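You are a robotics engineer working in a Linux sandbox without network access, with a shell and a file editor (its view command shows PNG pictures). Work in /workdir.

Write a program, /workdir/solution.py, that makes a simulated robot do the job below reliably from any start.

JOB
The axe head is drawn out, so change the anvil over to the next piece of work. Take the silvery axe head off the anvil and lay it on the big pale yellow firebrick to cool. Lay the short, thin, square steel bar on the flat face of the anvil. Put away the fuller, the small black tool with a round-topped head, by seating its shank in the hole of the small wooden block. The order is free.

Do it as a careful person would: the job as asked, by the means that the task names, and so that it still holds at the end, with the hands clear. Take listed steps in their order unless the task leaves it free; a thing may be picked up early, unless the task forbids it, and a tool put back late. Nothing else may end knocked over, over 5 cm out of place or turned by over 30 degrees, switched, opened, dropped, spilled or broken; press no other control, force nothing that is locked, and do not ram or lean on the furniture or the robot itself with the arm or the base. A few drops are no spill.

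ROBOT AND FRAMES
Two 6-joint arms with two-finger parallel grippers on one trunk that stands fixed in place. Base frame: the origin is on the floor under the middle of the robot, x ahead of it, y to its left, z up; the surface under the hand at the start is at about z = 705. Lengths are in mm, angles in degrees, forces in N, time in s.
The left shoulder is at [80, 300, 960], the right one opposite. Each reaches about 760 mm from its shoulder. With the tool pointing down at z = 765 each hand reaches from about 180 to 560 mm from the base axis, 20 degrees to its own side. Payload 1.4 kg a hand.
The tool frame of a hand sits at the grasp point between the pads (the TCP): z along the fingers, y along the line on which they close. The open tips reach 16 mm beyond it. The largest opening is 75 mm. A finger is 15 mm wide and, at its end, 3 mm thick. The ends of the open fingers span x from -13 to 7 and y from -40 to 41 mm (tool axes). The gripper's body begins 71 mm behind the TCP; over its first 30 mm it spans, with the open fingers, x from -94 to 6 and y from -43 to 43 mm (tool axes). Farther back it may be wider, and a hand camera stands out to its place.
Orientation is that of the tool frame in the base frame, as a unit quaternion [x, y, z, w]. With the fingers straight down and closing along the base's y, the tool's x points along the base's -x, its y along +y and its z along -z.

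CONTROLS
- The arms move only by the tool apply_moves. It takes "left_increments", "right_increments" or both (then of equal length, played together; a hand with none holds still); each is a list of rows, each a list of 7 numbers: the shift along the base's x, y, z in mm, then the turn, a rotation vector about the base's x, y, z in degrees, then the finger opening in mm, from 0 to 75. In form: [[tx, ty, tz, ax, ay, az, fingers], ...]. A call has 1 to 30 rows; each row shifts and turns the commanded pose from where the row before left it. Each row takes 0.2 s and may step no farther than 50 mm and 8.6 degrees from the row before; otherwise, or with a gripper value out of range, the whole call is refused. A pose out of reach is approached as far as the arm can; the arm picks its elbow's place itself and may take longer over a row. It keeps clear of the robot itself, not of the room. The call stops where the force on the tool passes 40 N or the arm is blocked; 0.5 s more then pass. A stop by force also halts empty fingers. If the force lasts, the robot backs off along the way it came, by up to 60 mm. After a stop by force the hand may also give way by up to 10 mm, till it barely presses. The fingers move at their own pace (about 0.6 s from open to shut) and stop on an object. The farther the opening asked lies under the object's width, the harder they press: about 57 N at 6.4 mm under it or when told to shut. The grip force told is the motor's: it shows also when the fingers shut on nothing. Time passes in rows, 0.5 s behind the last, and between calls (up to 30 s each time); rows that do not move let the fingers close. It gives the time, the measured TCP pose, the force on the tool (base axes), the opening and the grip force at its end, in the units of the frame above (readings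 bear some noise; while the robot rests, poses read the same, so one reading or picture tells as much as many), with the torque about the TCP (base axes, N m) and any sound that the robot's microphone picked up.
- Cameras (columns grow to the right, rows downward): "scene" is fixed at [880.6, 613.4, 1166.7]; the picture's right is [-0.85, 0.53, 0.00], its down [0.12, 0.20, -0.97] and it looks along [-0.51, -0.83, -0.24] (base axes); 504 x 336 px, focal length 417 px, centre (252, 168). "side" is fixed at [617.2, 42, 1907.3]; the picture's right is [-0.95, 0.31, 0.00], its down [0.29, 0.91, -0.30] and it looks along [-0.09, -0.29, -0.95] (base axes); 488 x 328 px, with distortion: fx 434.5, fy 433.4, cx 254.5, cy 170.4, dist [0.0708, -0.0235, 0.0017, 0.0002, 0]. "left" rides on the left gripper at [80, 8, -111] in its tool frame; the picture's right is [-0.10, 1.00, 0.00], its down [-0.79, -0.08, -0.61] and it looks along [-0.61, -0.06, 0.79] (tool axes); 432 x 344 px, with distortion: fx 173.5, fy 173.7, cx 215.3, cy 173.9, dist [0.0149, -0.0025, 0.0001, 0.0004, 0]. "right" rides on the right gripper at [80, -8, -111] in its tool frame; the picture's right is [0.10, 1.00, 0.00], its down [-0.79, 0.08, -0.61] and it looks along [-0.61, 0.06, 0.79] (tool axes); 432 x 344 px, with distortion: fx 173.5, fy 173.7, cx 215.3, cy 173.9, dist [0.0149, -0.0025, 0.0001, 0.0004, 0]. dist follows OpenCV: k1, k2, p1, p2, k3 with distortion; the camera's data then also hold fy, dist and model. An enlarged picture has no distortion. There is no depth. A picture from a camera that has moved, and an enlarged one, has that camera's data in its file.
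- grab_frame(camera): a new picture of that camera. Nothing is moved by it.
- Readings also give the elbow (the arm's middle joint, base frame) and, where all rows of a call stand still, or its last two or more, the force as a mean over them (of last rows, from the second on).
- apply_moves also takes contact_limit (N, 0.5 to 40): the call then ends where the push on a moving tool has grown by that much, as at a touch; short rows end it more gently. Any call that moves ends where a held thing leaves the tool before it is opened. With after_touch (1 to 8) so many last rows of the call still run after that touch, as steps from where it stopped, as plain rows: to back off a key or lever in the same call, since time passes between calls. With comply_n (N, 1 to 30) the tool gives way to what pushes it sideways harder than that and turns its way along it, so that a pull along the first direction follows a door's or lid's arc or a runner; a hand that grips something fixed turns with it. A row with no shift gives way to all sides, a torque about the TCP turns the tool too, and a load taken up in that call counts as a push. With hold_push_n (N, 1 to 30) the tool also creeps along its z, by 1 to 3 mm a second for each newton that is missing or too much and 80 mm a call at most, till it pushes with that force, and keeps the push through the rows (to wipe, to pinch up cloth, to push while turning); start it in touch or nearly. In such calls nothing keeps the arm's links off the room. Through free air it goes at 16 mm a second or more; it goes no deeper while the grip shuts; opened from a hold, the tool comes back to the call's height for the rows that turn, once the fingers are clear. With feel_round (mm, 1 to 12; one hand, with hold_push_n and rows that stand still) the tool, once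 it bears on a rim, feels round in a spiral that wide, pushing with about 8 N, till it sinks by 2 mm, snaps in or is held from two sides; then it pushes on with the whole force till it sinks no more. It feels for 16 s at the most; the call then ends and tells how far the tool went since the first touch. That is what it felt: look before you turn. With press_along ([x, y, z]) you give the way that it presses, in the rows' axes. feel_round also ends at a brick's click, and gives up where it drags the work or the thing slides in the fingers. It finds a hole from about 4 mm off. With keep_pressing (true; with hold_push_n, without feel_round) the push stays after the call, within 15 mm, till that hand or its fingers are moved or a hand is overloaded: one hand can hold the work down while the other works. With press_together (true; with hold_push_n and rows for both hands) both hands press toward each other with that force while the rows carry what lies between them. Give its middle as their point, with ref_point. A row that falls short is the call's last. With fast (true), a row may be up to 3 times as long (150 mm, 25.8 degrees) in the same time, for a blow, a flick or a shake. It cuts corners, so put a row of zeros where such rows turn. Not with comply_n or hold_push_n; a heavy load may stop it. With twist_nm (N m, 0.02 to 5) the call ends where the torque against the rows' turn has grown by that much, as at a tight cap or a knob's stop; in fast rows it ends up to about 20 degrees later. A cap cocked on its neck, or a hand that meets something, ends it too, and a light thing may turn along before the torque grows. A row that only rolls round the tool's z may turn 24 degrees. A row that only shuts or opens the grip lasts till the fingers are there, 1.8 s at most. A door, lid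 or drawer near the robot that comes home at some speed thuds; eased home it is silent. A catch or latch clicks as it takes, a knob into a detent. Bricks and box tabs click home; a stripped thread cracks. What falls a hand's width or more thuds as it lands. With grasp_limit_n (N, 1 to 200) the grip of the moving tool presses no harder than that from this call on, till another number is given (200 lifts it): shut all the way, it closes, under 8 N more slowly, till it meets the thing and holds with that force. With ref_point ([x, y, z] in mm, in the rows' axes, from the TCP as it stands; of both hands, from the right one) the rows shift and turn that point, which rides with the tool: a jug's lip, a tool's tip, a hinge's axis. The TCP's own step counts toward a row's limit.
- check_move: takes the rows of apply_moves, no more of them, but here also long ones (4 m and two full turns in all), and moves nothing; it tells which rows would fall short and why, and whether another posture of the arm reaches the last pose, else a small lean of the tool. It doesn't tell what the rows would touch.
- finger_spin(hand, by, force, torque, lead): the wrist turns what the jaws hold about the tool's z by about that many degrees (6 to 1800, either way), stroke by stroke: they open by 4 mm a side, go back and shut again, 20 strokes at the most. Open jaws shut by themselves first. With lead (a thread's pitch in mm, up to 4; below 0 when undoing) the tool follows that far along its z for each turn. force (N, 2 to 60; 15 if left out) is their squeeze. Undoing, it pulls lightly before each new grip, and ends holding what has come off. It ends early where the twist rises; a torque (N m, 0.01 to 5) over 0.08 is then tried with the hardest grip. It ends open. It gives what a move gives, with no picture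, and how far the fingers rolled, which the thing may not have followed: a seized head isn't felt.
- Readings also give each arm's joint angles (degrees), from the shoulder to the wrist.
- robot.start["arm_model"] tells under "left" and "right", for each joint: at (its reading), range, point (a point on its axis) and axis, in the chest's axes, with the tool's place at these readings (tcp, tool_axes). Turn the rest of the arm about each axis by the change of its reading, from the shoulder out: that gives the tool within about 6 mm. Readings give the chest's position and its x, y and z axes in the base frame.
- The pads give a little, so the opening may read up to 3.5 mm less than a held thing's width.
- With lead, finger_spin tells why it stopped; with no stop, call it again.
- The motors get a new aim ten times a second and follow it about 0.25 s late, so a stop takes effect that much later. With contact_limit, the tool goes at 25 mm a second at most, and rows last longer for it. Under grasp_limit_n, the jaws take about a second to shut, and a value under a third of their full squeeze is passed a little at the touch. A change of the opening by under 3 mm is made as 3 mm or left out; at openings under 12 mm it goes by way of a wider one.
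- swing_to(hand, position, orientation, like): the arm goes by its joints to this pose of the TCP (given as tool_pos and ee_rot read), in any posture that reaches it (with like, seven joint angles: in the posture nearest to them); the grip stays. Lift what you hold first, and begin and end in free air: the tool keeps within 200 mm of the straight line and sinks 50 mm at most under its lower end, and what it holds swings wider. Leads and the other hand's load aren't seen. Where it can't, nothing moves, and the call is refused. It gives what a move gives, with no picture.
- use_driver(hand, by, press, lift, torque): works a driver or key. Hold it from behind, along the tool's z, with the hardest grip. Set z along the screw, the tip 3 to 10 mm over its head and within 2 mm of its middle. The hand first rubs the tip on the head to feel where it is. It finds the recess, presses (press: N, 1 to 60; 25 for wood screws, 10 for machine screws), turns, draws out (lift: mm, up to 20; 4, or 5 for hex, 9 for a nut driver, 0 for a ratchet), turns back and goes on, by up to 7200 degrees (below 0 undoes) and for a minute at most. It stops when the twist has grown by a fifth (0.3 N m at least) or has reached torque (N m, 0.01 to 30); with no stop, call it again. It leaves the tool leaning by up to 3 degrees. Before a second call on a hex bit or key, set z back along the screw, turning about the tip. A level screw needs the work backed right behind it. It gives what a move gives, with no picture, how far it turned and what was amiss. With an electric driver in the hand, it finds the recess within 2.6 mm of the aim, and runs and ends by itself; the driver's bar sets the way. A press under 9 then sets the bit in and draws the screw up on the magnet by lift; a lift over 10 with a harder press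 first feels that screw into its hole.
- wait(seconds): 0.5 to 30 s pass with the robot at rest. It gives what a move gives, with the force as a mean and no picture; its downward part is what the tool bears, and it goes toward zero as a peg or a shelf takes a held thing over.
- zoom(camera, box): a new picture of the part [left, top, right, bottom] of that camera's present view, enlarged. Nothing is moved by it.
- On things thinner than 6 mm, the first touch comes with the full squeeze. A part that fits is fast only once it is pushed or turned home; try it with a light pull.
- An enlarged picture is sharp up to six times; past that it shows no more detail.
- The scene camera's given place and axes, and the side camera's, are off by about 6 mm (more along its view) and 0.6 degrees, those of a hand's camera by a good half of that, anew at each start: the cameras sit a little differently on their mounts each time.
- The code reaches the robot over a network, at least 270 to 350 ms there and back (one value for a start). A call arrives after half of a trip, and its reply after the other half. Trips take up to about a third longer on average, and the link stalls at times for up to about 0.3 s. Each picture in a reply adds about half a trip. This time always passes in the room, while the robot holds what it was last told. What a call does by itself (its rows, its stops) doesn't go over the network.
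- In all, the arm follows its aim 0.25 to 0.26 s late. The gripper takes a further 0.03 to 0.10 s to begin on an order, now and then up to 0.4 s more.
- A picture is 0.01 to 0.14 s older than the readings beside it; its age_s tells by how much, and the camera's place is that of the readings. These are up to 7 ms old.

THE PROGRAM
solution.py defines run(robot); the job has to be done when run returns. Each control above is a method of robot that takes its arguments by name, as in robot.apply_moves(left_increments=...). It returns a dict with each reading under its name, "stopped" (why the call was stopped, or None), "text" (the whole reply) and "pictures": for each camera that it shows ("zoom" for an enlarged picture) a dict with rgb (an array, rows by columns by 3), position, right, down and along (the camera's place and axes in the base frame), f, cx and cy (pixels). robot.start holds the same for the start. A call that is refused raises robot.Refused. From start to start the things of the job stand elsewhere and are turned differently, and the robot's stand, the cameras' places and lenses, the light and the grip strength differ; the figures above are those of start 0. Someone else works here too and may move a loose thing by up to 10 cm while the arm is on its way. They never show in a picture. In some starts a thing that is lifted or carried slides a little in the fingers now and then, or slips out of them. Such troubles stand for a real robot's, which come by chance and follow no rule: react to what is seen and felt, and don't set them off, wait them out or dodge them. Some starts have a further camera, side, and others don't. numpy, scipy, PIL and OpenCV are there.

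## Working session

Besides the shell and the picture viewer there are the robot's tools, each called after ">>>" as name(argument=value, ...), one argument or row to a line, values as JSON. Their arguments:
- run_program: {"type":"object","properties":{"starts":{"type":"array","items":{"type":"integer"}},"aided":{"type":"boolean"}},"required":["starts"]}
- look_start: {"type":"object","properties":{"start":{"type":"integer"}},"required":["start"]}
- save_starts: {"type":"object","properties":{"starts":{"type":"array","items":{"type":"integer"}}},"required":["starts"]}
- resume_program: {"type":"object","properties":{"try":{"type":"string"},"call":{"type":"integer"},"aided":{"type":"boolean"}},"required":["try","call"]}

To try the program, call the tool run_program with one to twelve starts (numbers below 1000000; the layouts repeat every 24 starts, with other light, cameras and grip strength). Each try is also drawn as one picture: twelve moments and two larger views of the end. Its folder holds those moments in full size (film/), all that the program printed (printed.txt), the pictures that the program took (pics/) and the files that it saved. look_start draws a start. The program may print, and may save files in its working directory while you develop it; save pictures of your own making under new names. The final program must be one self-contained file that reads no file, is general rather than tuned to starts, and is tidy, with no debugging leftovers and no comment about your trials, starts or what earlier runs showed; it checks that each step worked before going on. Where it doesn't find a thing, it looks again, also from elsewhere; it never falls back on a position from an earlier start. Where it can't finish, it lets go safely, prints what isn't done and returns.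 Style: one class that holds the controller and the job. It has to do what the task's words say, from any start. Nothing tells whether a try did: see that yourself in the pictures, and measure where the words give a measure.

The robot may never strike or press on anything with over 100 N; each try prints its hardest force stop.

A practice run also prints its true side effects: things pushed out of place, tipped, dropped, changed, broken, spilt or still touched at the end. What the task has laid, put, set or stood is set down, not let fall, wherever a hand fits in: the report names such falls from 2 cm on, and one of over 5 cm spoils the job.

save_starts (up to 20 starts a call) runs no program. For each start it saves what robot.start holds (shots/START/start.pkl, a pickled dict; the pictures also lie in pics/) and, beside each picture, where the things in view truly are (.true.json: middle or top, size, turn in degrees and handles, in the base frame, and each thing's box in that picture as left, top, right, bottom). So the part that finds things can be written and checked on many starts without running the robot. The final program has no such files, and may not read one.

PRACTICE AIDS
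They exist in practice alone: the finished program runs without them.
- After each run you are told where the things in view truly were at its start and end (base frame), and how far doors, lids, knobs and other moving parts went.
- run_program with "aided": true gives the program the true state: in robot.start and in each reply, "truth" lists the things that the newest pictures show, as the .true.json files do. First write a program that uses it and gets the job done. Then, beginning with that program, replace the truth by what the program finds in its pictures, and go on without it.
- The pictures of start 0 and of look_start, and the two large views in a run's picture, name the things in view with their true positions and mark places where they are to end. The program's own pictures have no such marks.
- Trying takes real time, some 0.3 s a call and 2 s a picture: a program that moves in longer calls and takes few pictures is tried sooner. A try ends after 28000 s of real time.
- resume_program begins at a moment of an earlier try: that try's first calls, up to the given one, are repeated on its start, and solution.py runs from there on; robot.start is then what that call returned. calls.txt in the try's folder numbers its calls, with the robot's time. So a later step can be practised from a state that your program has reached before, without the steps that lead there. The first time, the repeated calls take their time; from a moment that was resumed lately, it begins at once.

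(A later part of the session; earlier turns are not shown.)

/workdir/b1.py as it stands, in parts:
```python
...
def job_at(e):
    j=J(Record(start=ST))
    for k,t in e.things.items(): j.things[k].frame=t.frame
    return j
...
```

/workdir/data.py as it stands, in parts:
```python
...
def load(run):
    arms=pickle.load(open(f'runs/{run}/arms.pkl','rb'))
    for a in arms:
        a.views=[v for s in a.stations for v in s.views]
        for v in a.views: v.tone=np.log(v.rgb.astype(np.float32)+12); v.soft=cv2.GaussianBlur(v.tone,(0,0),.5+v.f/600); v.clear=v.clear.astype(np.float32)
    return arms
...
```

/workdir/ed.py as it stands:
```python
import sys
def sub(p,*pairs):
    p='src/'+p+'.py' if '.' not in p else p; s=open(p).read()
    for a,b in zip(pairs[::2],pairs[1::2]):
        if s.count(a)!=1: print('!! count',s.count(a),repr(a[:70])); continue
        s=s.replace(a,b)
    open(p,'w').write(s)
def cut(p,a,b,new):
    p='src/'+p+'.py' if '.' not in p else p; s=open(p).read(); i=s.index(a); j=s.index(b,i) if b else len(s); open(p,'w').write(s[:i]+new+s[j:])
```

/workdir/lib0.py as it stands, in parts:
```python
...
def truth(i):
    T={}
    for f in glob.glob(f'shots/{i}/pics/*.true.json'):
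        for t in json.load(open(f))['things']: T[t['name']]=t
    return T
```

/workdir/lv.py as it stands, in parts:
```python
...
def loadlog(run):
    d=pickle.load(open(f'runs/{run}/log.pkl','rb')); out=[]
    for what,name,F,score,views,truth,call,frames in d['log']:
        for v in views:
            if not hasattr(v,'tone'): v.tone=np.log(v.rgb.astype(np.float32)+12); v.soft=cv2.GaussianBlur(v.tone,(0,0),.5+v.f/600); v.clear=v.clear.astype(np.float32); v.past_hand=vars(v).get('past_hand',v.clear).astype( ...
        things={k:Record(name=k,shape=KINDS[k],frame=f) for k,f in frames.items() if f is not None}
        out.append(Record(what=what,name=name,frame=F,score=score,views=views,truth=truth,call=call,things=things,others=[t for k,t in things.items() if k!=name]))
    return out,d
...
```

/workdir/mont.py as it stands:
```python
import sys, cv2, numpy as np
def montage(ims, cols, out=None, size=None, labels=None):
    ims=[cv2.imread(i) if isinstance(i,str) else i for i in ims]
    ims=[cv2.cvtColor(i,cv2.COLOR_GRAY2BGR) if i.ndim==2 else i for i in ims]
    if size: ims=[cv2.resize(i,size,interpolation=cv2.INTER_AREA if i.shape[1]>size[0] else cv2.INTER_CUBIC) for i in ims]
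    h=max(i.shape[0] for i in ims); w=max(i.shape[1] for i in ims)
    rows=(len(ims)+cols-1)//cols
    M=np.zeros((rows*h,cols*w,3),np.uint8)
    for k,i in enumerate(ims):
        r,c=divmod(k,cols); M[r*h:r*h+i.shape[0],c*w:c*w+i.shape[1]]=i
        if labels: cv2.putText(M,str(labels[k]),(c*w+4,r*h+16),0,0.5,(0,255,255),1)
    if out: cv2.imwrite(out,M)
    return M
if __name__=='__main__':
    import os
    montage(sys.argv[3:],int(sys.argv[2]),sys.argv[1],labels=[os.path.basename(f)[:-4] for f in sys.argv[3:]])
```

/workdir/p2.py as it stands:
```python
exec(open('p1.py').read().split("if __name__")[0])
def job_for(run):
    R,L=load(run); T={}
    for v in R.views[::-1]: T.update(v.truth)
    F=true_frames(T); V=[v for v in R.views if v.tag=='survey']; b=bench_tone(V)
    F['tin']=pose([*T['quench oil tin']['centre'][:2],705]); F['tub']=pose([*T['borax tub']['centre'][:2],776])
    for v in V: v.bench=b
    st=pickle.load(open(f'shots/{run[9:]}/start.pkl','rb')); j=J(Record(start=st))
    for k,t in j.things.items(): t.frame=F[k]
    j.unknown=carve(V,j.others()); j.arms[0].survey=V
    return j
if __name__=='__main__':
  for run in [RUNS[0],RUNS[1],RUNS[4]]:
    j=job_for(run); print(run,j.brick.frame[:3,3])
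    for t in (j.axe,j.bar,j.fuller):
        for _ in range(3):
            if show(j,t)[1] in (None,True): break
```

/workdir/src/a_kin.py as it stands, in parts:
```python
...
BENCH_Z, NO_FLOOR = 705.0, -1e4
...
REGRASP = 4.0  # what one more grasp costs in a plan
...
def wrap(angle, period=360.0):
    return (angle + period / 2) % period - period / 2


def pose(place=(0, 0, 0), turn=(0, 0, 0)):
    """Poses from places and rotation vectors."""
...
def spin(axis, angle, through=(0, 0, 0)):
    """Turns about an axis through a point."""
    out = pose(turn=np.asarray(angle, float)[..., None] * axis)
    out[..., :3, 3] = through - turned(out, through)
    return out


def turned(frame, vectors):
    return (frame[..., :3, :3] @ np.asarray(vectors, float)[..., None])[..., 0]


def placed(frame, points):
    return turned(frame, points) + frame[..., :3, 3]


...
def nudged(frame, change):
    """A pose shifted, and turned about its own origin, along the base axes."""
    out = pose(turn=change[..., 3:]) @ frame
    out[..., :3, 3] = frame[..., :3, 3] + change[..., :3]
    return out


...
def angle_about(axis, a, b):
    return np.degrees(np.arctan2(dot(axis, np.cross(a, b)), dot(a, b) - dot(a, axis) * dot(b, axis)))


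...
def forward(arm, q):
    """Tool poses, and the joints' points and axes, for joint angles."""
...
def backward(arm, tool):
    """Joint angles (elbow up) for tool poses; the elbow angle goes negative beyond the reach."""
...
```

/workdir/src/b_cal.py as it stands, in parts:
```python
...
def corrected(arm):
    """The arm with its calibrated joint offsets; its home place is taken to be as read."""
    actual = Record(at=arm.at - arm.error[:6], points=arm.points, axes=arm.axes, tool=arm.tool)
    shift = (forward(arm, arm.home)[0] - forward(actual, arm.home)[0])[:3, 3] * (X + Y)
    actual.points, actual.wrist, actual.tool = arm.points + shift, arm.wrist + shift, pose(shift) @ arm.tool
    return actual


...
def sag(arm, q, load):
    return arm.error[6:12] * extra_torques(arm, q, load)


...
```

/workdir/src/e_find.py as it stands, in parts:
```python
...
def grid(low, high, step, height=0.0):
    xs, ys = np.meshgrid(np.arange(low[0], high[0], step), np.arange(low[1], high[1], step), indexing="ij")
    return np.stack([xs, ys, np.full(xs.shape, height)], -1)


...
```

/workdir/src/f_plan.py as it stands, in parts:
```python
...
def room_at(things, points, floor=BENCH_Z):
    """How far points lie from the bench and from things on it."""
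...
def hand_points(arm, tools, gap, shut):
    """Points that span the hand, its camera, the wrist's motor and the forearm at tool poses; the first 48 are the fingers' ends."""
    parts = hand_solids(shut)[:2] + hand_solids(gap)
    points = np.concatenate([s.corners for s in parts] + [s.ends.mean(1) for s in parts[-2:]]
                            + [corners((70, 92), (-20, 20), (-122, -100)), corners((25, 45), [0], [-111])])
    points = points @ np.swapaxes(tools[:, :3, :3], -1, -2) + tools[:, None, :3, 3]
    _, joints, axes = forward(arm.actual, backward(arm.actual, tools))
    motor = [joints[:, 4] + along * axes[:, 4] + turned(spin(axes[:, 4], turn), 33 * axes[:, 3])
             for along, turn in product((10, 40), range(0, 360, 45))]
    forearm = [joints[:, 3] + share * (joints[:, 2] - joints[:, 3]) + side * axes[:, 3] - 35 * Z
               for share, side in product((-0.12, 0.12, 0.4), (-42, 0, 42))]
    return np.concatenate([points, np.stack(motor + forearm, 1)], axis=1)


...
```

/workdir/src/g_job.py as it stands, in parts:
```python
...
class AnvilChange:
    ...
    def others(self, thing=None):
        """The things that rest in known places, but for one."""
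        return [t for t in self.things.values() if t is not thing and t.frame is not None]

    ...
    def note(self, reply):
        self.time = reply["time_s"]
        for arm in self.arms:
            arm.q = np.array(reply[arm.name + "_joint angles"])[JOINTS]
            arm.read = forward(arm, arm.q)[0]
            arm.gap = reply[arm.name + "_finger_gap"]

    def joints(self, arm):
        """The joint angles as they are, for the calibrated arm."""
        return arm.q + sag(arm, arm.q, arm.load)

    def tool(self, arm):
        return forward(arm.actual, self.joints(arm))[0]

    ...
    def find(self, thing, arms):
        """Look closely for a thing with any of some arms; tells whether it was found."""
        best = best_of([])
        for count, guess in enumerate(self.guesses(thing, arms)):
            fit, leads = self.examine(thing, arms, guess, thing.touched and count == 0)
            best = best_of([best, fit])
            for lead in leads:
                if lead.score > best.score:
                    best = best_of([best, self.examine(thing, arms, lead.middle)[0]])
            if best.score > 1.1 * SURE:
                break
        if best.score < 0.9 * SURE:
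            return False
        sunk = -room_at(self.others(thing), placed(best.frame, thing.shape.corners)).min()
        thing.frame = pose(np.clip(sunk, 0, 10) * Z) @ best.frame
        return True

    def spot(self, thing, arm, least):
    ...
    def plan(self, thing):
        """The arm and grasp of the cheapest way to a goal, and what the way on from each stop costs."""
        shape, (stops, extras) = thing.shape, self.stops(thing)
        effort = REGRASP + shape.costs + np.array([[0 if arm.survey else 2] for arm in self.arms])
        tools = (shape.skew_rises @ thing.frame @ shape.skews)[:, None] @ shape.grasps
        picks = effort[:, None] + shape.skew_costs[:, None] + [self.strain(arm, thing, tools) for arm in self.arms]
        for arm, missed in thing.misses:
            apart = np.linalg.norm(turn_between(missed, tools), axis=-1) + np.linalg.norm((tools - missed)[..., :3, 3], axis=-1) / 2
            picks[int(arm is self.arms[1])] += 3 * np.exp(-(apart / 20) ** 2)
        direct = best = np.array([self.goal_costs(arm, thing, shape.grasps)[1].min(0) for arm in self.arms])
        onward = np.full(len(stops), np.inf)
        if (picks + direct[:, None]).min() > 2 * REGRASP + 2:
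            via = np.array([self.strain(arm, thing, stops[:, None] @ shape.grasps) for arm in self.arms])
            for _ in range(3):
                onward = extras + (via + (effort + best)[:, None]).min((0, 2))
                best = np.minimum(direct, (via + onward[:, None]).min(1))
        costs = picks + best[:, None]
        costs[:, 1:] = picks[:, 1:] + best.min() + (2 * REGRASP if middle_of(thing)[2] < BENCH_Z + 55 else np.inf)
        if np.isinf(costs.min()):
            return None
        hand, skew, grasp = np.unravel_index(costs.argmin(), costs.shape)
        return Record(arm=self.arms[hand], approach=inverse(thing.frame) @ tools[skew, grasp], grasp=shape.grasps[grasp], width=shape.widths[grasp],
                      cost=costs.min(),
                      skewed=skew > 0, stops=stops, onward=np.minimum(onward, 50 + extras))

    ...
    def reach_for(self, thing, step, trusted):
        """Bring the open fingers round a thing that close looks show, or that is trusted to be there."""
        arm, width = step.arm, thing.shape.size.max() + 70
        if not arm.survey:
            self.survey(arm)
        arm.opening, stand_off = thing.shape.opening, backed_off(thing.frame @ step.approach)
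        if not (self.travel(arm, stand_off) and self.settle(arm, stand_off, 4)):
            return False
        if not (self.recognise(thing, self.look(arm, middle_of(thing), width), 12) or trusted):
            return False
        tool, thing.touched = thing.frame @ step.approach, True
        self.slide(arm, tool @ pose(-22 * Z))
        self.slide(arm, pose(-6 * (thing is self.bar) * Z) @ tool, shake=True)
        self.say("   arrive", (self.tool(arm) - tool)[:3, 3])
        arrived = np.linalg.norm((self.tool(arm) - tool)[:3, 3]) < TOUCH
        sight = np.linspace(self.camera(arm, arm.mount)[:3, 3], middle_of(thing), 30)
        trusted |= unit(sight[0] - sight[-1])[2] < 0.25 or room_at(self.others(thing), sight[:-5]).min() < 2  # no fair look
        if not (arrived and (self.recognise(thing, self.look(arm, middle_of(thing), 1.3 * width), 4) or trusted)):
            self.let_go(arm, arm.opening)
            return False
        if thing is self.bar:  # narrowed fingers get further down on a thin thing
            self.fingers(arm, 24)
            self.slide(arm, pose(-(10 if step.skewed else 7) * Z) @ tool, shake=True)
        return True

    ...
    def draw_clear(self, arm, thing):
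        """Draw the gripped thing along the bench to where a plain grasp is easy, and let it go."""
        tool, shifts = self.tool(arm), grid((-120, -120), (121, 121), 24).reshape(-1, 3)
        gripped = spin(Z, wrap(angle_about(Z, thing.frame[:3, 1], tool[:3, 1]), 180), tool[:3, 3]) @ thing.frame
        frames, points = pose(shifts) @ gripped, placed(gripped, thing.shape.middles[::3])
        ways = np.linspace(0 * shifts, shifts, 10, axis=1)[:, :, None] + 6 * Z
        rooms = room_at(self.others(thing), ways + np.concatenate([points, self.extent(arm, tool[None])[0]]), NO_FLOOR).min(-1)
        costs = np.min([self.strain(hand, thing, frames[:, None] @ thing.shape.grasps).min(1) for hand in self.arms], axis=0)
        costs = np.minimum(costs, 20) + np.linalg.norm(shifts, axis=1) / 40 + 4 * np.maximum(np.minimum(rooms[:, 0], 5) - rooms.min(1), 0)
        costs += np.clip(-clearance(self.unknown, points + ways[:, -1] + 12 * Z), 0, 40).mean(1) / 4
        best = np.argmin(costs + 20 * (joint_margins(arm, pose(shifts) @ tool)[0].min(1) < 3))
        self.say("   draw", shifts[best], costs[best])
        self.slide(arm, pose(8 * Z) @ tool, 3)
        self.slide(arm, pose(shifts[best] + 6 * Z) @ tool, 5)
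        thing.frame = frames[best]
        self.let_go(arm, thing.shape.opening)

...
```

```bash
cd /workdir && cat > g3.py <<'E'
exec(open('b1.py').read().split("\nif __name__")[0])
np.set_printoptions(precision=0,suppress=True,linewidth=200)
log,d=loadlog(sys.argv[1])
for i in map(int,sys.argv[2:]):
    n,k,r=d['calls'][i-1]
    e=[e for e in log if e.call<=i][-1]; j=job_at(e); arm=j.arms[0]; arm.error=d['arms'][0].error; arm.actual=corrected(arm); j.note(r)
    T=j.tool(arm); P=hand_points(arm,T[None],arm.gap,arm.gap)[0]; _,J_,A=forward(arm.actual,j.joints(arm))
    print(i,'joints',J_[2:],'axis5',A[4]*100)
    for nm,sl in (('motor',slice(130,146)),('fore',slice(146,155))):
        print('  ',nm,[(o.name,round(x.min()),P[sl][x.argmin()]) for o in j.others() for x in [room_at([o],P[sl],NO_FLOOR)] if x.min()<90])
print({k:(t.frame[:3,3],round(angle_about(Z,X,t.frame[:3,0]))) for k,t in e.things.items()})
print({k:(v.get('centre'),v.get('size'),v.get('yaw')) for k,v in e.truth.items()})
E
python g3.py 026_start21 77 101 126 145 146; ls runs/026_start21 runs/026_start21/film; ls -t *.py | head; cat /tmp/p2_before.txt
```

```text
77 joints [[ 336. -382. 1030.]
 [ 567. -460.  965.]
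 [ 624. -480.  907.]
 [ 590. -489.  867.]] axis5 [-90.  31. -30.]
   motor [('anvil', 30, array([ 629., -457.,  881.])), ('tin', 64, array([ 577., -499.,  895.]))]
   fore [('anvil', 44, array([ 608., -430.,  922.])), ('tin', 39, array([ 526., -491.,  938.]))]
101 joints [[ 322. -351. 1085.]
 [ 552. -405.  994.]
 [ 608. -418.  934.]
 [ 574. -431.  895.]] axis5 [-94.  22. -27.]
   motor [('anvil', 38, array([ 610., -394.,  908.]))]
   fore [('anvil', 55, array([ 589., -370.,  948.]))]
126 joints [[ 328. -368. 1064.]
 [ 550. -434.  964.]
 [ 609. -451.  906.]
 [ 579. -458.  864.]] axis5 [-91.  27. -33.]
   motor [('anvil', 38, array([ 614., -428.,  881.])), ('tin', 76, array([ 563., -472.,  893.]))]
   fore [('anvil', 58, array([ 589., -401.,  917.])), ('tin', 58, array([ 512., -466.,  941.]))]
145 joints [[ 334. -367. 1051.]
 [ 567. -433.  984.]
 [ 605. -444.  909.]
 [ 563. -446.  877.]] axis5 [-96.  27.   1.]
   motor [('anvil', 46, array([ 602., -419.,  933.])), ('tin', 79, array([ 557., -465.,  910.]))]
   fore [('anvil', 43, array([ 607., -401.,  940.])), ('tin', 63, array([ 528., -466.,  957.]))]
146 joints [[ 334. -368. 1050.]
 [ 569. -434.  987.]
 [ 605. -445.  912.]
 [ 562. -447.  881.]] axis5 [-96.  27.   3.]
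   motor [('anvil', 46, array([ 602., -420.,  935.])), ('tin', 78, array([ 557., -466.,  913.]))]
   fore [('anvil', 41, array([ 609., -402.,  944.])), ('tin', 63, array([ 529., -467.,  959.]))]
{'brick': (array([ 495., -143.,  705.]), 44), 'block': (array([ 458., -390.,  704.]), 44), 'anvil': (array([ 680., -334.,  917.]), -80), 'tub': (array([ 383., -471.,  774.]), 119), 'tin': (array([ 473., -598.,  703.]), 47), 'axe': (array([ 487., -141.,  779.]), 49), 'bar': (array([ 560., -502.,  710.]), 128), 'fuller': (array([541.,  84., 703.]), 179)}
{'axe head forging': ([489.0, -155.0, 781.0], [164.0, 63.0, 32.0], -130.0), 'yellow firebrick': ([495.0, -141.0, 737.0], [230.0, 114.0, 64.0], -135.0), 'short square bar': ([563.0, -496.0, 711.0], [170.0, 12.0, 12.0], -51.0), 'anvil face': (None, [166.0, 66.0], -79.0), 'bottom fuller': ([537.0, 85.0, 740.0], [40.0, 44.0, 70.0], -90.0), 'hole in the wooden block': (None, [21.0, 21.0], -135.0), 'lid': ([385.0, -470.0, 781.0], [96.0, 96.0, 10.0], -135.0), 'borax tub': ([385.0, -470.0, 744.0], [88.0, 88.0, 77.0], -135.0), 'cross-pein hammer': ([665.0, 396.0, 721.0], [340.0, 115.0, 38.0], -135.0), 'oil tin lid': ([477.0, -598.0, 910.0], [160.0, 160.0, 31.0], -135.0), 'quench oil tin': ([477.0, -598.0, 800.0], [150.0, 150.0, 190.0], -135.0), 'ball-pein hammer': ([154.0, -115.0, 717.0], [286.0, 100.0, 30.0], -135.0), 'forge door': ([166.0, -661.0, 887.0], None, None), 'second axe forging': ([861.0, -175.0, 717.0], [164.0, 63.0, 32.0], -133.0), 'wire brush': ([884.0, -21.0, 725.0], [266.0, 30.0, 40.0], -135.0), 'flat file': ([838.0, -4.0, 714.0], [310.0, 24.0, 24.0], -135.0)}
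runs/026_start21:
calls.txt
film
film.png
lines.txt
log.pkl
pics
printed.txt
solution.py

runs/026_start21/film:
00_0s.png
01_25s.png
02_95s.png
03_143s.png
04_191s.png
05_265s.png
06_343s.png
07_436s.png
08_548s.png
09_721s.png
10_898s.png
11_1094s.png
g3.py
g2.py
solution.py
v3.py
v2.py
dev.py
p9.py
p7.py
p8.py
p6.py
009_start1 [ 495. -141.  705.]
axe right cost 5.8 w30 pick [ 710. -325.  934.] lean 60 head 18 q[ -7.  51.  60.  12.  69. -13.] -> GOAL [ 471. -150.  787.] lean 63 head 52 q[  9.  35. 135. -45.  52. -24.] tilt 3 2.8s
bar right cost 9.2 w12 pick [ 580. -453.  722.] lean 30 head -45 q[-14.  62.  72.  19. 105.  28.] -> GOAL [ 669. -332.  947.] lean 45 head -9 q[-2. 49. 51. 35. 95.  5.] tilt 15 3.7s
fuller right cost 7.9 w40 pick [534.  85. 752.] lean 45 head 0 q[ 45.  70.  55.  20. 120.  35.] -> GOAL [ 458. -387.  763.] lean 45 head -45 q[ -4.  32. 130. -19. 117.  31.] tilt 0 0.9s
009_start2 [ 495. -212.  705.]
axe right cost 6.4 w30 pick [ 707. -397.  936.] lean 60 head 18 q[-14.  54.  53.  17.  62. -18.] -> GOAL [ 477. -215.  789.] lean 63 head 52 q[ -3.  34. 133. -36.  44. -33.] tilt 3 4.9s
bar right cost 13.9 w12 pick [ 552. -495.  722.] lean 20 head -45 q[-21.  66.  62.  34.  98.  23.] -> stop [325.  48. 722.] lean 20 head -30 q[ 55.  53.  87.  38. 110.  84.] tilt 0 3.3s
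bar right cost 5.9 w12 pick [360.  28. 722.] lean 45 head -30 q[ 59.  56.  88.  35. 135.  88.] -> GOAL [ 681. -401.  941.] lean 51 head -19 q[-7. 49. 56. 25. 99.  7.] tilt 6 2.9s
fuller right cost 6.5 w43 pick [537.  14. 759.] lean 35 head 90 q[ 28.  72.  44.  46.  60. -57.] -> GOAL [ 460. -460.  767.] lean 35 head -45 q[-18.  34. 117.  -4. 105.  22.] tilt 0 1.0s
009_start14 [ 530. -177.  705.]
axe right cost 6.6 w30 pick [ 746. -360.  934.] lean 70 head 18 q[-11.  58.  55.  -0.  63. -11.] -> GOAL [ 506. -186.  787.] lean 73 head 52 q[ -0.  44. 130. -58.  41. -21.] tilt 3 4.8s
bar right cost 14.0 w12 pick [ 587. -460.  722.] lean 25 head -45 q[-15.  68.  59.  31. 102.  27.] -> stop [352.  84. 722.] lean 25 head 0 q[ 56.  56.  83.  27. 110.  53.] tilt 0 2.0s
bar right cost 6.4 w12 pick [392.  84. 722.] lean 45 head 0 q[ 57.  56.  92.   4. 127.  48.] -> GOAL [ 715. -366.  945.] lean 57 head -9 q[-5. 52. 54. 17. 93.  2.] tilt 12 2.0s
fuller right cost 7.8 w40 pick [570.  49. 752.] lean 45 head 0 q[ 39.  70.  55.  18. 117.  30.] -> GOAL [ 493. -422.  763.] lean 45 head -45 q[ -9.  37. 120. -16. 114.  27.] tilt 0 1.0s
```

```bash
cd /workdir && cat v3.py; python - <<'E'
import pickle
st=pickle.load(open('/workdir/shots/3/start.pkl','rb')); print(st['arm_model']['right'])
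E
```

```text
exec(open('lv.py').read().split("if __name__")[0])
out,arm=pickle.load(open('runs/027_start0/hand.pkl','rb')); ims=[]
p,q,T=out[0]; _,J,A=forward(arm,q); print(placed(inverse(T),J[3:]).round(), turned(inverse(T),A[3:]).round(2), placed(inverse(T),placed(T@inverse(arm.tool),arm.wrist)))
for p,q,T in out[0::2]:
    v=view_from(p,reported_camera(p)); im=np.uint8(255*(v.rgb/255)**.55).copy(); k=2; im=cv2.resize(im,None,fx=k,fy=k)
    _,J,A=forward(arm,q); z=T[:3,2]; s=np.cross(A[4],z)
    for along,col in ((-40,(0,255,0)),(40,(255,0,0))):
        for a in range(0,360,20): cv2.circle(im,tuple(np.int32(project(v,J[4]+along*A[4]+33*(np.cos(np.radians(a))*z+np.sin(np.radians(a))*s))*k)),2,col,-1)
    for along in (-38,38):
        for a in range(0,360,20): cv2.circle(im,tuple(np.int32(project(v,J[3]+along*A[3]+33*(np.cos(np.radians(a))*A[4]+np.sin(np.radians(a))*np.cross(A[3],A[4])))*k)),2,(255,255,0),-1)
    c=np.int32(project(v,J[4])*k); im=cv2.copyMakeBorder(im,400,400,400,400,0)[c[1]+100:c[1]+700,c[0]+100:c[0]+700]
    ims.append(cv2.resize(im,(450,450),interpolation=cv2.INTER_AREA))
montage([ims[i] for i in (0,2,3,4)],4,'pics/a.png')
{'at': [0.02, 26.77, 0.0, 93.36, 60.61, 89.67, -0.25], 'range': [[-148.0, 173.0], [-88.0, 118.0], [0.0, 0.0], [2.0, 175.0], [-88.0, 88.0], [2.0, 178.0], [-118.0, 118.0]], 'point': [[60.0, -300.0, -40.9], [80.0, -300.0, 0.0], [80.0, -300.0, 0.0], [198.9, -299.9, 235.7], [440.9, -299.8, 164.6], [479.5, -299.9, 90.1], [439.5, -299.7, 55.3]], 'axis': [[0.0, 0.0, 1.0], [-0.0003, 1.0, 0.0], [0.0, 0.0, 0.0], [-0.0003, 1.0, 0.0], [-0.0003, 1.0, 0.0], [-0.9999, -0.0003, 0.013], [-0.013, 0.0058, -0.9999]], 'slides': [False, False, False, False, False, False, False], 'tcp': [393.8, -299.1, -75.1], 'tool_axes': [[-0.9999, -0.0047, 0.013], [-0.0046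, 1.0, 0.0059], [-0.013, 0.0058, -0.9999]]}
```

View /workdir/pics/a.png

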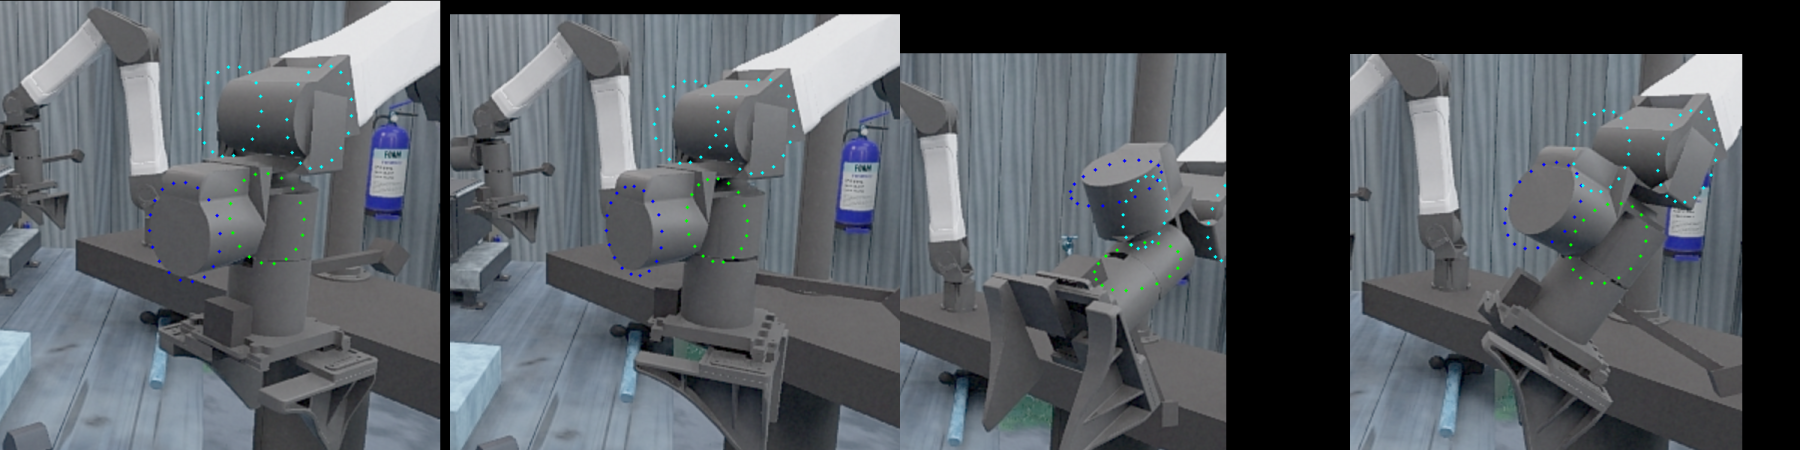

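```bash
cd /workdir && python v3.py; python - <<'E'
import pickle
st=pickle.load(open('/workdir/shots/3/start.pkl','rb')); print(st['arm_model']['left'])
out,arm=pickle.load(open('/workdir/runs/027_start0/hand.pkl','rb')); print(arm.name, arm.axes, arm.points, out[0][1])
E
grep -n "def montage" -A6 ld.py
```

```text
[[ -44.   -0. -241.]
 [ -84.    0. -167.]
 [ -44.   -0. -131.]] [[ 0.  1. -0.]
 [-1.  0. -0.]
 [ 0. -0. -1.]] [ -44.05    0.02 -166.31]
{'at': [0.32, 26.68, 0.0, 93.13, 59.94, 90.37, -0.28], 'range': [[-148.0, 173.0], [-88.0, 118.0], [0.0, 0.0], [2.0, 175.0], [-88.0, 88.0], [2.0, 178.0], [-118.0, 118.0]], 'point': [[60.0, 300.0, -40.9], [80.0, 299.9, 0.0], [80.0, 299.9, 0.0], [198.5, 299.2, 235.9], [440.9, 297.9, 166.2], [480.7, 297.7, 92.3], [441.4, 298.1, 56.9]], 'axis': [[0.0, 0.0, -1.0], [0.0056, 1.0, 0.0], [0.0, 0.0, 0.0], [0.0056, 1.0, 0.0], [0.0056, 1.0, 0.0], [1.0, -0.0056, 0.0044], [-0.0044, -0.0064, 1.0]], 'slides': [False, False, False, False, False, False, False], 'tcp': [398.0, 299.4, -74.3], 'tool_axes': [[-0.9999, 0.0105, -0.0044], [0.0104, 0.9999, 0.0065], [0.0044, 0.0064, -1.0]]}
left [[ 0.          0.         -1.        ]
 [ 0.00499994  0.9999875   0.        ]
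 [ 0.00499994  0.9999875   0.        ]
 [ 0.00499994  0.9999875   0.        ]
 [ 0.9999869  -0.00499993  0.00109999]
 [-0.00109997 -0.00679984  0.99997628]] [[  59.9  300.   919.2]
 [  79.9  299.9  960.1]
 [ 198.5  299.3 1196. ]
 [ 441.   298.1 1126.4]
 [ 480.6  297.9 1052.5]
 [ 441.1  298.3 1017.1]] [ 0.  38.4 71.6 70.  89.9 -0.1]
```

```bash
cd /workdir && python - <<'E'
from ed import *
sub('f_plan','''    motor = [joints[:, 4] + along * axes[:, 4] + turned(spin(axes[:, 4], turn), 33 * axes[:, 3])
             for along, turn in product((10, 40), range(0, 360, 45))]
''','''    outward = axes[:, 4] * np.sign(arm.axes[4] @ (arm.points[4] - arm.wrist))
    motor = [joints[:, 4] + along * outward + 33 * (np.cos(turn) * axes[:, 3] + np.sin(turn) * np.cross(outward, axes[:, 3]))
             for along, turn in product((10, 40), np.radians(range(0, 360, 45)))]
''')
E
python g3.py 026_start21 77 101 126 145 146 | grep -v "^{"; python p2.py
```

```text
77 joints [[ 336. -382. 1030.]
 [ 567. -460.  965.]
 [ 624. -480.  907.]
 [ 590. -489.  867.]] axis5 [-90.  31. -30.]
   motor [('anvil', 0, array([ 674., -472.,  897.]))]
   fore [('anvil', 44, array([ 608., -430.,  922.])), ('tin', 39, array([ 526., -491.,  938.]))]
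101 joints [[ 322. -351. 1085.]
 [ 552. -405.  994.]
 [ 608. -418.  934.]
 [ 574. -431.  895.]] axis5 [-94.  22. -27.]
   motor [('anvil', 1, array([ 654., -429.,  913.]))]
   fore [('anvil', 55, array([ 589., -370.,  948.]))]
126 joints [[ 328. -368. 1064.]
 [ 550. -434.  964.]
 [ 609. -451.  906.]
 [ 579. -458.  864.]] axis5 [-91.  27. -33.]
   motor [('anvil', -2, array([ 659., -441.,  897.]))]
   fore [('anvil', 58, array([ 589., -401.,  917.])), ('tin', 58, array([ 512., -466.,  941.]))]
145 joints [[ 334. -367. 1051.]
 [ 567. -433.  984.]
 [ 605. -444.  909.]
 [ 563. -446.  877.]] axis5 [-96.  27.   1.]
   motor [('anvil', 2, array([ 652., -423.,  909.]))]
   fore [('anvil', 43, array([ 607., -401.,  940.])), ('tin', 63, array([ 528., -466.,  957.]))]
146 joints [[ 334. -368. 1050.]
 [ 569. -434.  987.]
 [ 605. -445.  912.]
 [ 562. -447.  881.]] axis5 [-96.  27.   3.]
   motor [('anvil', 2, array([ 652., -424.,  910.]))]
   fore [('anvil', 41, array([ 609., -402.,  944.])), ('tin', 63, array([ 529., -467.,  959.]))]
009_start1 [ 495. -141.  705.]
axe right cost 5.8 w30 pick [ 710. -325.  934.] lean 60 head 18 q[ -7.  51.  60.  12.  69. -13.] -> GOAL [ 471. -150.  787.] lean 63 head 52 q[  9.  35. 135. -45.  52. -24.] tilt 3 3.4s
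bar right cost 9.2 w12 pick [ 580. -453.  722.] lean 30 head -45 q[-14.  62.  72.  19. 105.  28.] -> GOAL [ 669. -332.  947.] lean 45 head -9 q[-2. 49. 51. 35. 95.  5.] tilt 15 3.7s
fuller right cost 7.9 w40 pick [534.  85. 752.] lean 45 head 0 q[ 45.  70.  55.  20. 120.  35.] -> GOAL [ 458. -387.  763.] lean 45 head -45 q[ -4.  32. 130. -19. 117.  31.] tilt 0 1.3s
009_start2 [ 495. -212.  705.]
axe right cost 6.4 w30 pick [ 707. -397.  936.] lean 60 head 18 q[-14.  54.  53.  17.  62. -18.] -> GOAL [ 477. -215.  789.] lean 63 head 52 q[ -3.  34. 133. -36.  44. -33.] tilt 3 4.8s
bar right cost 13.9 w12 pick [ 552. -495.  722.] lean 20 head -45 q[-21.  66.  62.  34.  98.  23.] -> stop [325.  48. 722.] lean 20 head -30 q[ 55.  53.  87.  38. 110.  84.] tilt 0 3.0s
bar right cost 5.9 w12 pick [360.  28. 722.] lean 45 head -30 q[ 59.  56.  88.  35. 135.  88.] -> GOAL [ 681. -401.  941.] lean 51 head -19 q[-7. 49. 56. 25. 99.  7.] tilt 6 3.1s
fuller right cost 6.5 w43 pick [537.  14. 759.] lean 35 head 90 q[ 28.  72.  44.  46.  60. -57.] -> GOAL [ 460. -460.  767.] lean 35 head -45 q[-18.  34. 117.  -4. 105.  22.] tilt 0 1.0s
009_start14 [ 530. -177.  705.]
axe right cost 6.6 w30 pick [ 746. -360.  934.] lean 70 head 18 q[-11.  58.  55.  -0.  63. -11.] -> GOAL [ 506. -186.  787.] lean 73 head 52 q[ -0.  44. 130. -58.  41. -21.] tilt 3 3.5s
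bar right cost 14.0 w12 pick [ 587. -460.  722.] lean 25 head -45 q[-15.  68.  59.  31. 102.  27.] -> stop [352.  84. 722.] lean 25 head 0 q[ 56.  56.  83.  27. 110.  53.] tilt 0 2.6s
bar right cost 6.4 w12 pick [392.  84. 722.] lean 45 head 0 q[ 57.  56.  92.   4. 127.  48.] -> GOAL [ 715. -366.  945.] lean 57 head -9 q[-5. 52. 54. 17. 93.  2.] tilt 12 2.5s
fuller right cost 7.8 w40 pick [570.  49. 752.] lean 45 head 0 q[ 39.  70.  55.  18. 117.  30.] -> GOAL [ 493. -422.  763.] lean 45 head -45 q[ -9.  37. 120. -16. 114.  27.] tilt 0 1.7s
```

```bash
cd /workdir && cat p7.py; cat p1.py | head -30
```

```text
exec(open('b1.py').read().split("\nif __name__")[0])
for run in ('020_start18','021_start18'):
    log,d=loadlog(run); e=[e for e in log if e.name=='bar' and e.what=='find'][0]
    j=job_at(e); j.unknown=d['unknown']; j.bar.touched=True
    for a,b in zip(j.arms,d['arms']): a.error=b.error; a.actual=corrected(a)
    j.arms[0].survey=[1]
    t=j.bar; t0=time.time(); f=j.sightings(t,e.views,middle_of(t)); print([(x.middle.round().tolist(),round(tilt(x.frame)),round(x.score,2)) for x in f[:3]],time.time()-t0)
    t.frame=f[0].frame; t0=time.time(); s=j.plan(t); print(s and (s.cost,s.skewed,(s.approach@inverse(s.grasp))[:3,3],turn_between(s.grasp,s.approach),backward(s.arm,t.frame@s.approach)),time.time()-t0)
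sh=t.shape; arm=j.arms[0]
def grasps(alongs,rolls,yaws,op):
    L=list(product(alongs,rolls,yaws,range(110,251,5),(0,180)))
    return L,np.array([pose(a*X+(op/2+2)*abs(np.sin(np.radians(r)))*Z,y*Z)@spin(X,r)@pose(11*Z)@spin(Y,an)@spin(Z,f) for a,r,y,an,f in L])
for op in (44,32):
  for yaw in (0,-20,20,-35,35):
    L,G=grasps((40,70,76),range(-36,37,9),[yaw],op); T=t.frame@G; sh.opening=op
    c=j.strain(arm,t,T); m,q=joint_margins(arm,T); ok=(m>4).all(1)
    pts=hand_points(arm,T[ok],op,12); rooms=np.array([room_at([o],pts,NO_FLOOR) for o in j.others(t)]+[pts[...,2]-705]); rooms[:,:,:48]+=5
    k=rooms.min((0,2)).argmax(); print(op,yaw,'best',round(c.min(),1),L[c.argmin()],(c<99).sum(),'| roomiest',np.array(L)[ok][k].tolist(),[(n,round(r.min()),int(r.argmin())) for n,r in zip([o.name for o in j.others(t)]+['floor'],rooms[:,k]) if r.min()<15])
# offline planner check
exec(open('data.py').read()); exec(open('src/g_job.py').read())
class J(AnvilChange):
    def report(s,*a): pass
def lean(T): return f'{T[:3,3].round()} lean {np.degrees(np.arccos(-T[2,2])):.0f} head {np.degrees(np.arctan2(T[1,2],T[0,2])):.0f}'
def job_for(run):
    R,L=load(run); F=true_frames(R.views[-1].truth); F['fuller']=true_frames(R.views[0].truth)['fuller']; V=[v for v in R.views if v.tag=='survey']
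    b=bench_tone(V)
    for v in V: v.bench=b
    st=pickle.load(open(f'shots/{run[9:]}/start.pkl','rb')); j=J(Record(start=st))
    for k,t in j.things.items(): t.frame=F[k]
    j.unknown=carve(V,j.others()); j.arms[0].survey=V
    return j
def show(j,t):
    t0=time.time(); s=j.plan(t)
    if s is None: print(t.name,'NO PLAN'); return None,None
    s.grasp=s.approach; a=s.arm; a.held=inverse(s.grasp); a.thing=t; F=t.frame; t.frame=None; a.q=backward(a,F@s.grasp); G,final=j.destination(s,False); a.thing=None
    print(f'{t.name} {a.name} cost {s.cost:.1f} w{s.width} pick {lean(F@s.grasp)} q{backward(a,F@s.grasp).round()} -> {"GOAL" if final else "stop"} {lean(G@s.grasp)} q{backward(a,G@s.grasp).round()} tilt {np.degrees(np.arccos(G[2,2].clip(-1,1))):.0f} {time.time()-t0:.1f}s')
    t.frame=G; return s,final
if __name__=='__main__':
  for run in [RUNS[0],RUNS[1],RUNS[4]]:
    j=job_for(run); print(run,j.brick.frame[:3,3])
    for t in (j.axe,j.bar,j.fuller):
        for _ in range(3):
            if show(j,t)[1] in (None,True): break
```

```bash
cd /workdir && python - <<'E'
from ed import *
sub('g_job','''        sunk = -room_at(self.others(thing), placed(best.frame, thing.shape.corners)).min()
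        thing.frame = pose(np.clip(sunk, 0, 10) * Z) @ best.frame
        return True
''','''        thing.frame = self.unsunk(thing, best.frame)
        return True

    def unsunk(self, thing, frame, give=0):
        """A pose raised out of what the thing rests on, but for some give."""
        sunk = -room_at(self.others(thing), placed(frame, thing.shape.corners)).min()
        return pose(np.clip(sunk - give, 0, 12) * Z) @ frame
''',
'''        tool, thing.touched = thing.frame @ step.approach, True
''','''        tool, thing.touched = self.unsunk(thing, thing.frame, 3) @ step.approach, True
''',
'''        tool, shifts = self.tool(arm), grid((-120, -120), (121, 121), 24).reshape(-1, 3)
        gripped = spin(Z, wrap(angle_about(Z, thing.frame[:3, 1], tool[:3, 1]), 180), tool[:3, 3]) @ thing.frame
''','''        tool, shifts = self.tool(arm), grid((-120, -120), (121, 121), 20).reshape(-1, 3)
        gripped = self.unsunk(thing, spin(Z, wrap(angle_about(Z, thing.frame[:3, 1], tool[:3, 1]), 180), tool[:3, 3]) @ thing.frame)
''',
'''        costs = np.minimum(costs, 20) + np.linalg.norm(shifts, axis=1) / 40 + 4 * np.maximum(np.minimum(rooms[:, 0], 5) - rooms.min(1), 0)
''','''        costs = ndimage.gaussian_filter(np.minimum(costs, 20).reshape(13, 13), 0.8).ravel() + np.linalg.norm(shifts, axis=1) / 50
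        costs += 2 * np.maximum(np.minimum(rooms[:, 0], 10) - rooms.min(1), 0)
''',
'(2 * REGRASP if middle_of','(3 * REGRASP if middle_of')
E
cat > p10.py <<'E'
exec(open('p2.py').read().split("\nif __name__")[0])
np.set_printoptions(precision=0,suppress=True,linewidth=200)
rng=np.random.default_rng(int(sys.argv[1])); N=int(sys.argv[2])
class Stop(Exception): pass
for run in [RUNS[int(a)] for a in sys.argv[3:]]:
    j=job_for(run); j.axe.frame=j.brick.frame@pose(64*Z); F0=j.bar.frame; res=[]; t=j.bar
    j.say=lambda *a: said.append(a); j.slide=lambda *a,**k: True; j.let_go=lambda *a: None
    pts=np.array([(x,y,0) for x in range(-85,86,10) for y in (-6,6)])
    while len(res)<N:
        r=rng.uniform(50,100); F=nudged(F0,np.array([*(turned(spin(Z,rng.random()*360),r*X)),0,0,rng.uniform(-10,10)]))
        p=placed(F,pts); b=j.brick.frame[:3,3]
        if room_at(j.others(t),p+[0,0,10]).min()<5 or ((p[:,0]-b[0]+495)-(p[:,1]-b[1]-141)).max()>1235: continue
        t.frame=F; t.misses=[]; out=[]
        for _ in range(4):
            s=j.plan(t)
            if s is None: out.append('none'); break
            if not s.skewed: out.append(f'plain {s.cost:.0f}'); break
            a=s.arm; T=t.frame@s.approach; a.q=backward(a,T); a.q=a.q-sag(a,a.q,0); a.gap=12; a.opening=0; said=[]; j.draw_clear(a,t); t.misses.append((a,T)); out.append(f'drag {s.cost:.0f} {said[0][1][:2]} {said[0][2]:.1f}')
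        res.append(out); print((F-F0)[:2,3],out,flush=True)
E
(python p10.py 1 22 0 1 > /tmp/a.txt 2>&1 & python p10.py 2 22 4 1 > /tmp/b.txt 2>&1; wait); cat /tmp/a.txt /tmp/b.txt
```

```text
Still running in the background as job /tmp/bash_jobs.1000/dcc11fb3584e (pid 9320).
```

```bash
cat /tmp/a.txt /tmp/b.txt
```

```text
[-37.  90.] ['drag 19 [  0. -20.] 6.7', 'drag 18 [ 20. -20.] 3.5', 'plain 8']
[  1. -51.] ['plain 9']
[ 16. -65.] ['plain 7']
[-15. -97.] ['none']
[-67. -58.] ['drag 23 [40. 40.] 11.3', 'plain 9']
[-34. -41.] ['drag 18 [20.  0.] 11.3', 'plain 10']
[ 24. -52.] ['plain 7']
[-39. -47.] ['drag 18 [20. 20.] 5.5', 'plain 9']
[-24. -45.] ['drag 18 [ 0. 20.] 5.4', 'plain 10']
[  7. -62.] ['plain 8']
[-37. -41.] ['drag 18 [0. 0.] 16.2', 'drag 20 [40.  0.] 4.3', 'plain 9']
[-36. -61.] ['drag 22 [ 0. 20.] 5.4', 'plain 10']
[-28. -76.] ['drag 22 [ 0. 40.] 16.6', 'drag 18 [0. 0.] 9.6', 'drag 19 [0. 0.] 9.6', 'drag 20 [20. 20.] 6.6']
[-43. -53.] ['drag 20 [20. 20.] 5.8', 'plain 9']
[  5. -68.] ['drag 20 [-20.  40.] 8.7', 'plain 12']
[ 13. -63.] ['plain 7']
[-28. -66.] ['drag 20 [ 0. 40.] 13.7', 'drag 19 [0. 0.] 6.1', 'plain 11']
[-38.  86.] ['drag 19 [0. 0.] 5.9', 'drag 19 [0. 0.] 5.5', 'plain 12']
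[-29. -78.] ['drag 22 [ 0. 40.] 4.7', 'plain 8']
[ 11. -60.] ['plain 7']
[-47. -57.] ['drag 21 [0. 0.] 19.8', 'drag 21 [20. 20.] 6.9', 'plain 10']
[ 61. -21.] ['drag 19 [-20. -20.] 15.8', 'drag 19 [-40.  40.] 7.2', 'plain 9']
[-27.  55.] ['plain 6']
[-44. -38.] ['drag 19 [20. 20.] 5.4', 'drag 18 [0. 0.] 4.9', 'drag 19 [0. 0.] 4.9', 'drag 19 [0. 0.] 4.9']
[-31.  80.] ['drag 19 [  0. -20.] 3.1', 'plain 9']
[ 50. -30.] ['drag 18 [-20. -20.] 9.3', 'plain 8']
[-34.  81.] ['drag 19 [0. 0.] 4.3', 'drag 19 [0. 0.] 4.3', 'drag 19 [0. 0.] 7.8', 'drag 19 [  0. -20.] 7.5']
[-11. -57.] ['drag 18 [ 0. 20.] 9.6', 'drag 19 [ 0. 20.] 4.4', 'plain 8']
[-35. -63.] ['drag 22 [40. 40.] 12.7', 'drag 18 [-20.   0.] 8.9', 'drag 19 [0. 0.] 7.7', 'drag 19 [20.  0.] 7.5']
[-15.  48.] ['plain 7']
[-18. -76.] ['drag 22 [ 0. 40.] 7.9', 'plain 11']
[ 42. -28.] ['drag 18 [-40.  20.] 11.2', 'plain 11']
[-22. -64.] ['drag 21 [20. 40.] 9.9', 'drag 18 [0. 0.] 9.0', 'drag 18 [-20.   0.] 5.6', 'plain 11']
[-56.  81.] ['drag 18 [-60.  80.] 5.3', 'plain 11']
[-37. -36.] ['drag 18 [20. 20.] 6.2', 'drag 18 [0. 0.] 5.6', 'drag 19 [20. 20.] 7.0', 'plain 13']
[-13.  51.] ['plain 8']
[ -4. -59.] ['drag 20 [-20.  20.] 6.3', 'plain 11']
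[-38. -57.] ['drag 21 [40. 40.] 10.0', 'drag 18 [0. 0.] 8.7', 'drag 19 [-20.   0.] 5.3', 'plain 12']
[-10. -65.] ['drag 21 [ 0. 40.] 7.0', 'plain 11']
[ 22. -52.] ['plain 9']
[-40. -62.] ['drag 22 [ 0. 20.] 18.7', 'drag 19 [20. 20.] 8.0', 'drag 19 [20.  0.] 7.0', 'drag 18 [ 0. 20.] 6.5']
[-52. -57.] ['drag 21 [20. 20.] 9.9', 'drag 18 [0. 0.] 8.6', 'drag 20 [20. 20.] 6.6', 'drag 19 [0. 0.] 5.9']
[ -7. -54.] ['drag 20 [-20.  20.] 5.9', 'drag 19 [0. 0.] 5.3', 'drag 19 [0. 0.] 5.3', 'drag 20 [0. 0.] 5.3']
[-49. -64.] ['drag 22 [20. 20.] 15.1', 'drag 18 [0. 0.] 14.5', 'drag 20 [20. 20.] 6.1', 'drag 19 [0. 0.] 5.5']
[ 42. -28.] ['drag 18 [-60.  80.] 9.3', 'plain 8']
[ -5. -65.] ['drag 19 [ 0. 60.] 7.3', 'plain 10']
[ 28. -52.] ['plain 10']
[-10. -85.] ['drag 22 [ 0. 80.] 11.8', 'drag 18 [0. 0.] 4.6', 'drag 18 [0. 0.] 5.1', 'plain 14']
[-19. -65.] ['drag 21 [ 0. 40.] 6.8', 'drag 18 [0. 0.] 6.0', 'drag 19 [0. 0.] 6.6', 'drag 19 [0. 0.] 6.6']
[ 39. -32.] ['drag 18 [-40.  20.] 11.0', 'plain 11']
[ 52. -28.] ['drag 19 [-20. -20.] 12.1', 'plain 8']
[-14. -50.] ['drag 18 [ 0. 20.] 7.8', 'drag 19 [20.  0.] 7.0', 'drag 19 [ 0. 20.] 6.7', 'plain 6']
[ 26. -51.] ['plain 7']
```

```bash
cd /workdir && kill -- -$(cat /tmp/bash_jobs.1000/dcc11fb3584e/pid); python - <<'E'
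from ed import *
sub('g_job','if (picks + direct[:, None]).min() > 2 * REGRASP + 2:','if (picks[:, 0] + direct).min() > 2 * REGRASP + 2:')
E
export OMP_NUM_THREADS=1 OPENBLAS_NUM_THREADS=1; (timeout 500 python p10.py 1 16 0 1 > /tmp/a.txt 2>&1 & timeout 500 python p10.py 2 16 4 1 > /tmp/b.txt 2>&1; wait); cat /tmp/a.txt /tmp/b.txt
```

```text
[-37.  90.] ['plain 12']
[  1. -51.] ['plain 9']
[ 16. -65.] ['plain 7']
[-15. -97.] ['none']
[-67. -58.] ['drag 23 [40. 40.] 11.3', 'plain 9']
[-34. -41.] ['drag 18 [20.  0.] 11.3', 'plain 10']
[ 24. -52.] ['plain 7']
[-39. -47.] ['drag 18 [20. 20.] 5.5', 'plain 9']
[-24. -45.] ['drag 18 [ 0. 20.] 5.4', 'plain 10']
[  7. -62.] ['plain 8']
[-37. -41.] ['drag 18 [0. 0.] 16.2', 'drag 20 [40.  0.] 4.3', 'plain 9']
[-36. -61.] ['drag 22 [ 0. 20.] 5.4', 'plain 9']
[-28. -76.] ['drag 22 [ 0. 40.] 16.6', 'plain 12']
[-43. -53.] ['drag 20 [20. 20.] 5.8', 'plain 9']
[  5. -68.] ['plain 16']
[ 13. -63.] ['plain 7']
[-28. -66.] ['drag 20 [ 0. 40.] 13.8', 'drag 19 [0. 0.] 6.1', 'plain 12']
[-38.  86.] ['plain 11']
[-29. -78.] ['drag 22 [ 0. 40.] 5.2', 'plain 9']
[ 11. -60.] ['plain 7']
[-47. -57.] ['drag 21 [0. 0.] 19.8', 'drag 21 [20. 20.] 7.1', 'plain 10']
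[ 61. -21.] ['drag 19 [-20. -20.] 15.2', 'drag 19 [-40.  20.] 6.1', 'plain 11']
[-27.  55.] ['plain 6']
[-44. -38.] ['drag 19 [20. 20.] 5.4', 'plain 10']
[-31.  80.] ['plain 12']
[ 50. -30.] ['drag 18 [-20. -20.] 9.3', 'plain 8']
[-34.  81.] ['plain 11']
[-11. -57.] ['drag 18 [ 0. 20.] 9.6', 'plain 11']
[-14. -84.] ['drag 22 [ 0. 60.] 4.5', 'plain 9']
[-44. -45.] ['drag 18 [40. 20.] 5.0', 'plain 10']
[-21.  50.] ['plain 6']
[-23. -62.] ['drag 20 [20. 20.] 9.1', 'plain 10']
[-35. -63.] ['drag 22 [40. 40.] 12.7', 'plain 12']
[-15.  48.] ['plain 7']
[-18. -76.] ['drag 22 [ 0. 40.] 7.9', 'plain 11']
[ 42. -28.] ['drag 18 [-40.  20.] 11.2', 'plain 11']
[-22. -64.] ['drag 21 [20. 40.] 9.9', 'plain 11']
[-56.  81.] ['drag 18 [-60.  80.] 5.3', 'plain 11']
[-37. -36.] ['drag 18 [20. 20.] 6.2', 'plain 11']
[-13.  51.] ['plain 8']
[ -4. -59.] ['drag 20 [-20.  20.] 6.3', 'plain 11']
[-38. -57.] ['drag 21 [40. 40.] 10.0', 'plain 11']
[-10. -65.] ['drag 21 [ 0. 40.] 7.0', 'plain 11']
[ 22. -52.] ['plain 9']
[-40. -62.] ['drag 22 [ 0. 20.] 18.7', 'drag 19 [20. 20.] 8.0', 'plain 12']
[-52. -57.] ['drag 21 [20. 20.] 9.9', 'plain 12']
[ -7. -54.] ['drag 20 [-20.  20.] 5.9', 'plain 13']
[-49. -64.] ['drag 22 [20. 20.] 15.1', 'drag 18 [0. 0.] 14.5', 'drag 20 [20. 20.] 6.1', 'plain 11']
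[ 42. -28.] ['drag 18 [-20.   0.] 8.2', 'plain 12']
[ -5. -65.] ['drag 19 [ 0. 40.] 4.8', 'plain 10']
[ 28. -52.] ['plain 7']
[-10. -85.] ['drag 21 [20. 40.] 5.5', 'plain 10']
[-19. -65.] ['drag 20 [ 0. 40.] 4.9', 'plain 10']
[ 39. -32.] ['drag 18 [-40.  20.] 9.9', 'plain 10']
[ 52. -28.] ['drag 19 [-20. -20.] 12.1', 'plain 8']
[-14. -50.] ['drag 18 [ 0. 20.] 7.8', 'plain 10']
[ 26. -51.] ['plain 7']
[-31.  73.] ['plain 11']
[ 47. -19.] ['drag 19 [-60.  60.] 6.0', 'plain 6']
[-20. -85.] ['drag 23 [20. 40.] 8.6', 'plain 10']
[-17. -53.] ['drag 18 [ 0. 20.] 7.7', 'plain 11']
[-33. -67.] ['drag 21 [ 0. 20.] 16.8', 'drag 18 [20. 20.] 6.0', 'plain 10']
[-32. -70.] ['drag 21 [ 0. 20.] 18.8', 'drag 18 [20. 20.] 7.8', 'plain 10']
[ 53. -24.] ['drag 19 [-20. -20.] 15.1', 'plain 8']
```

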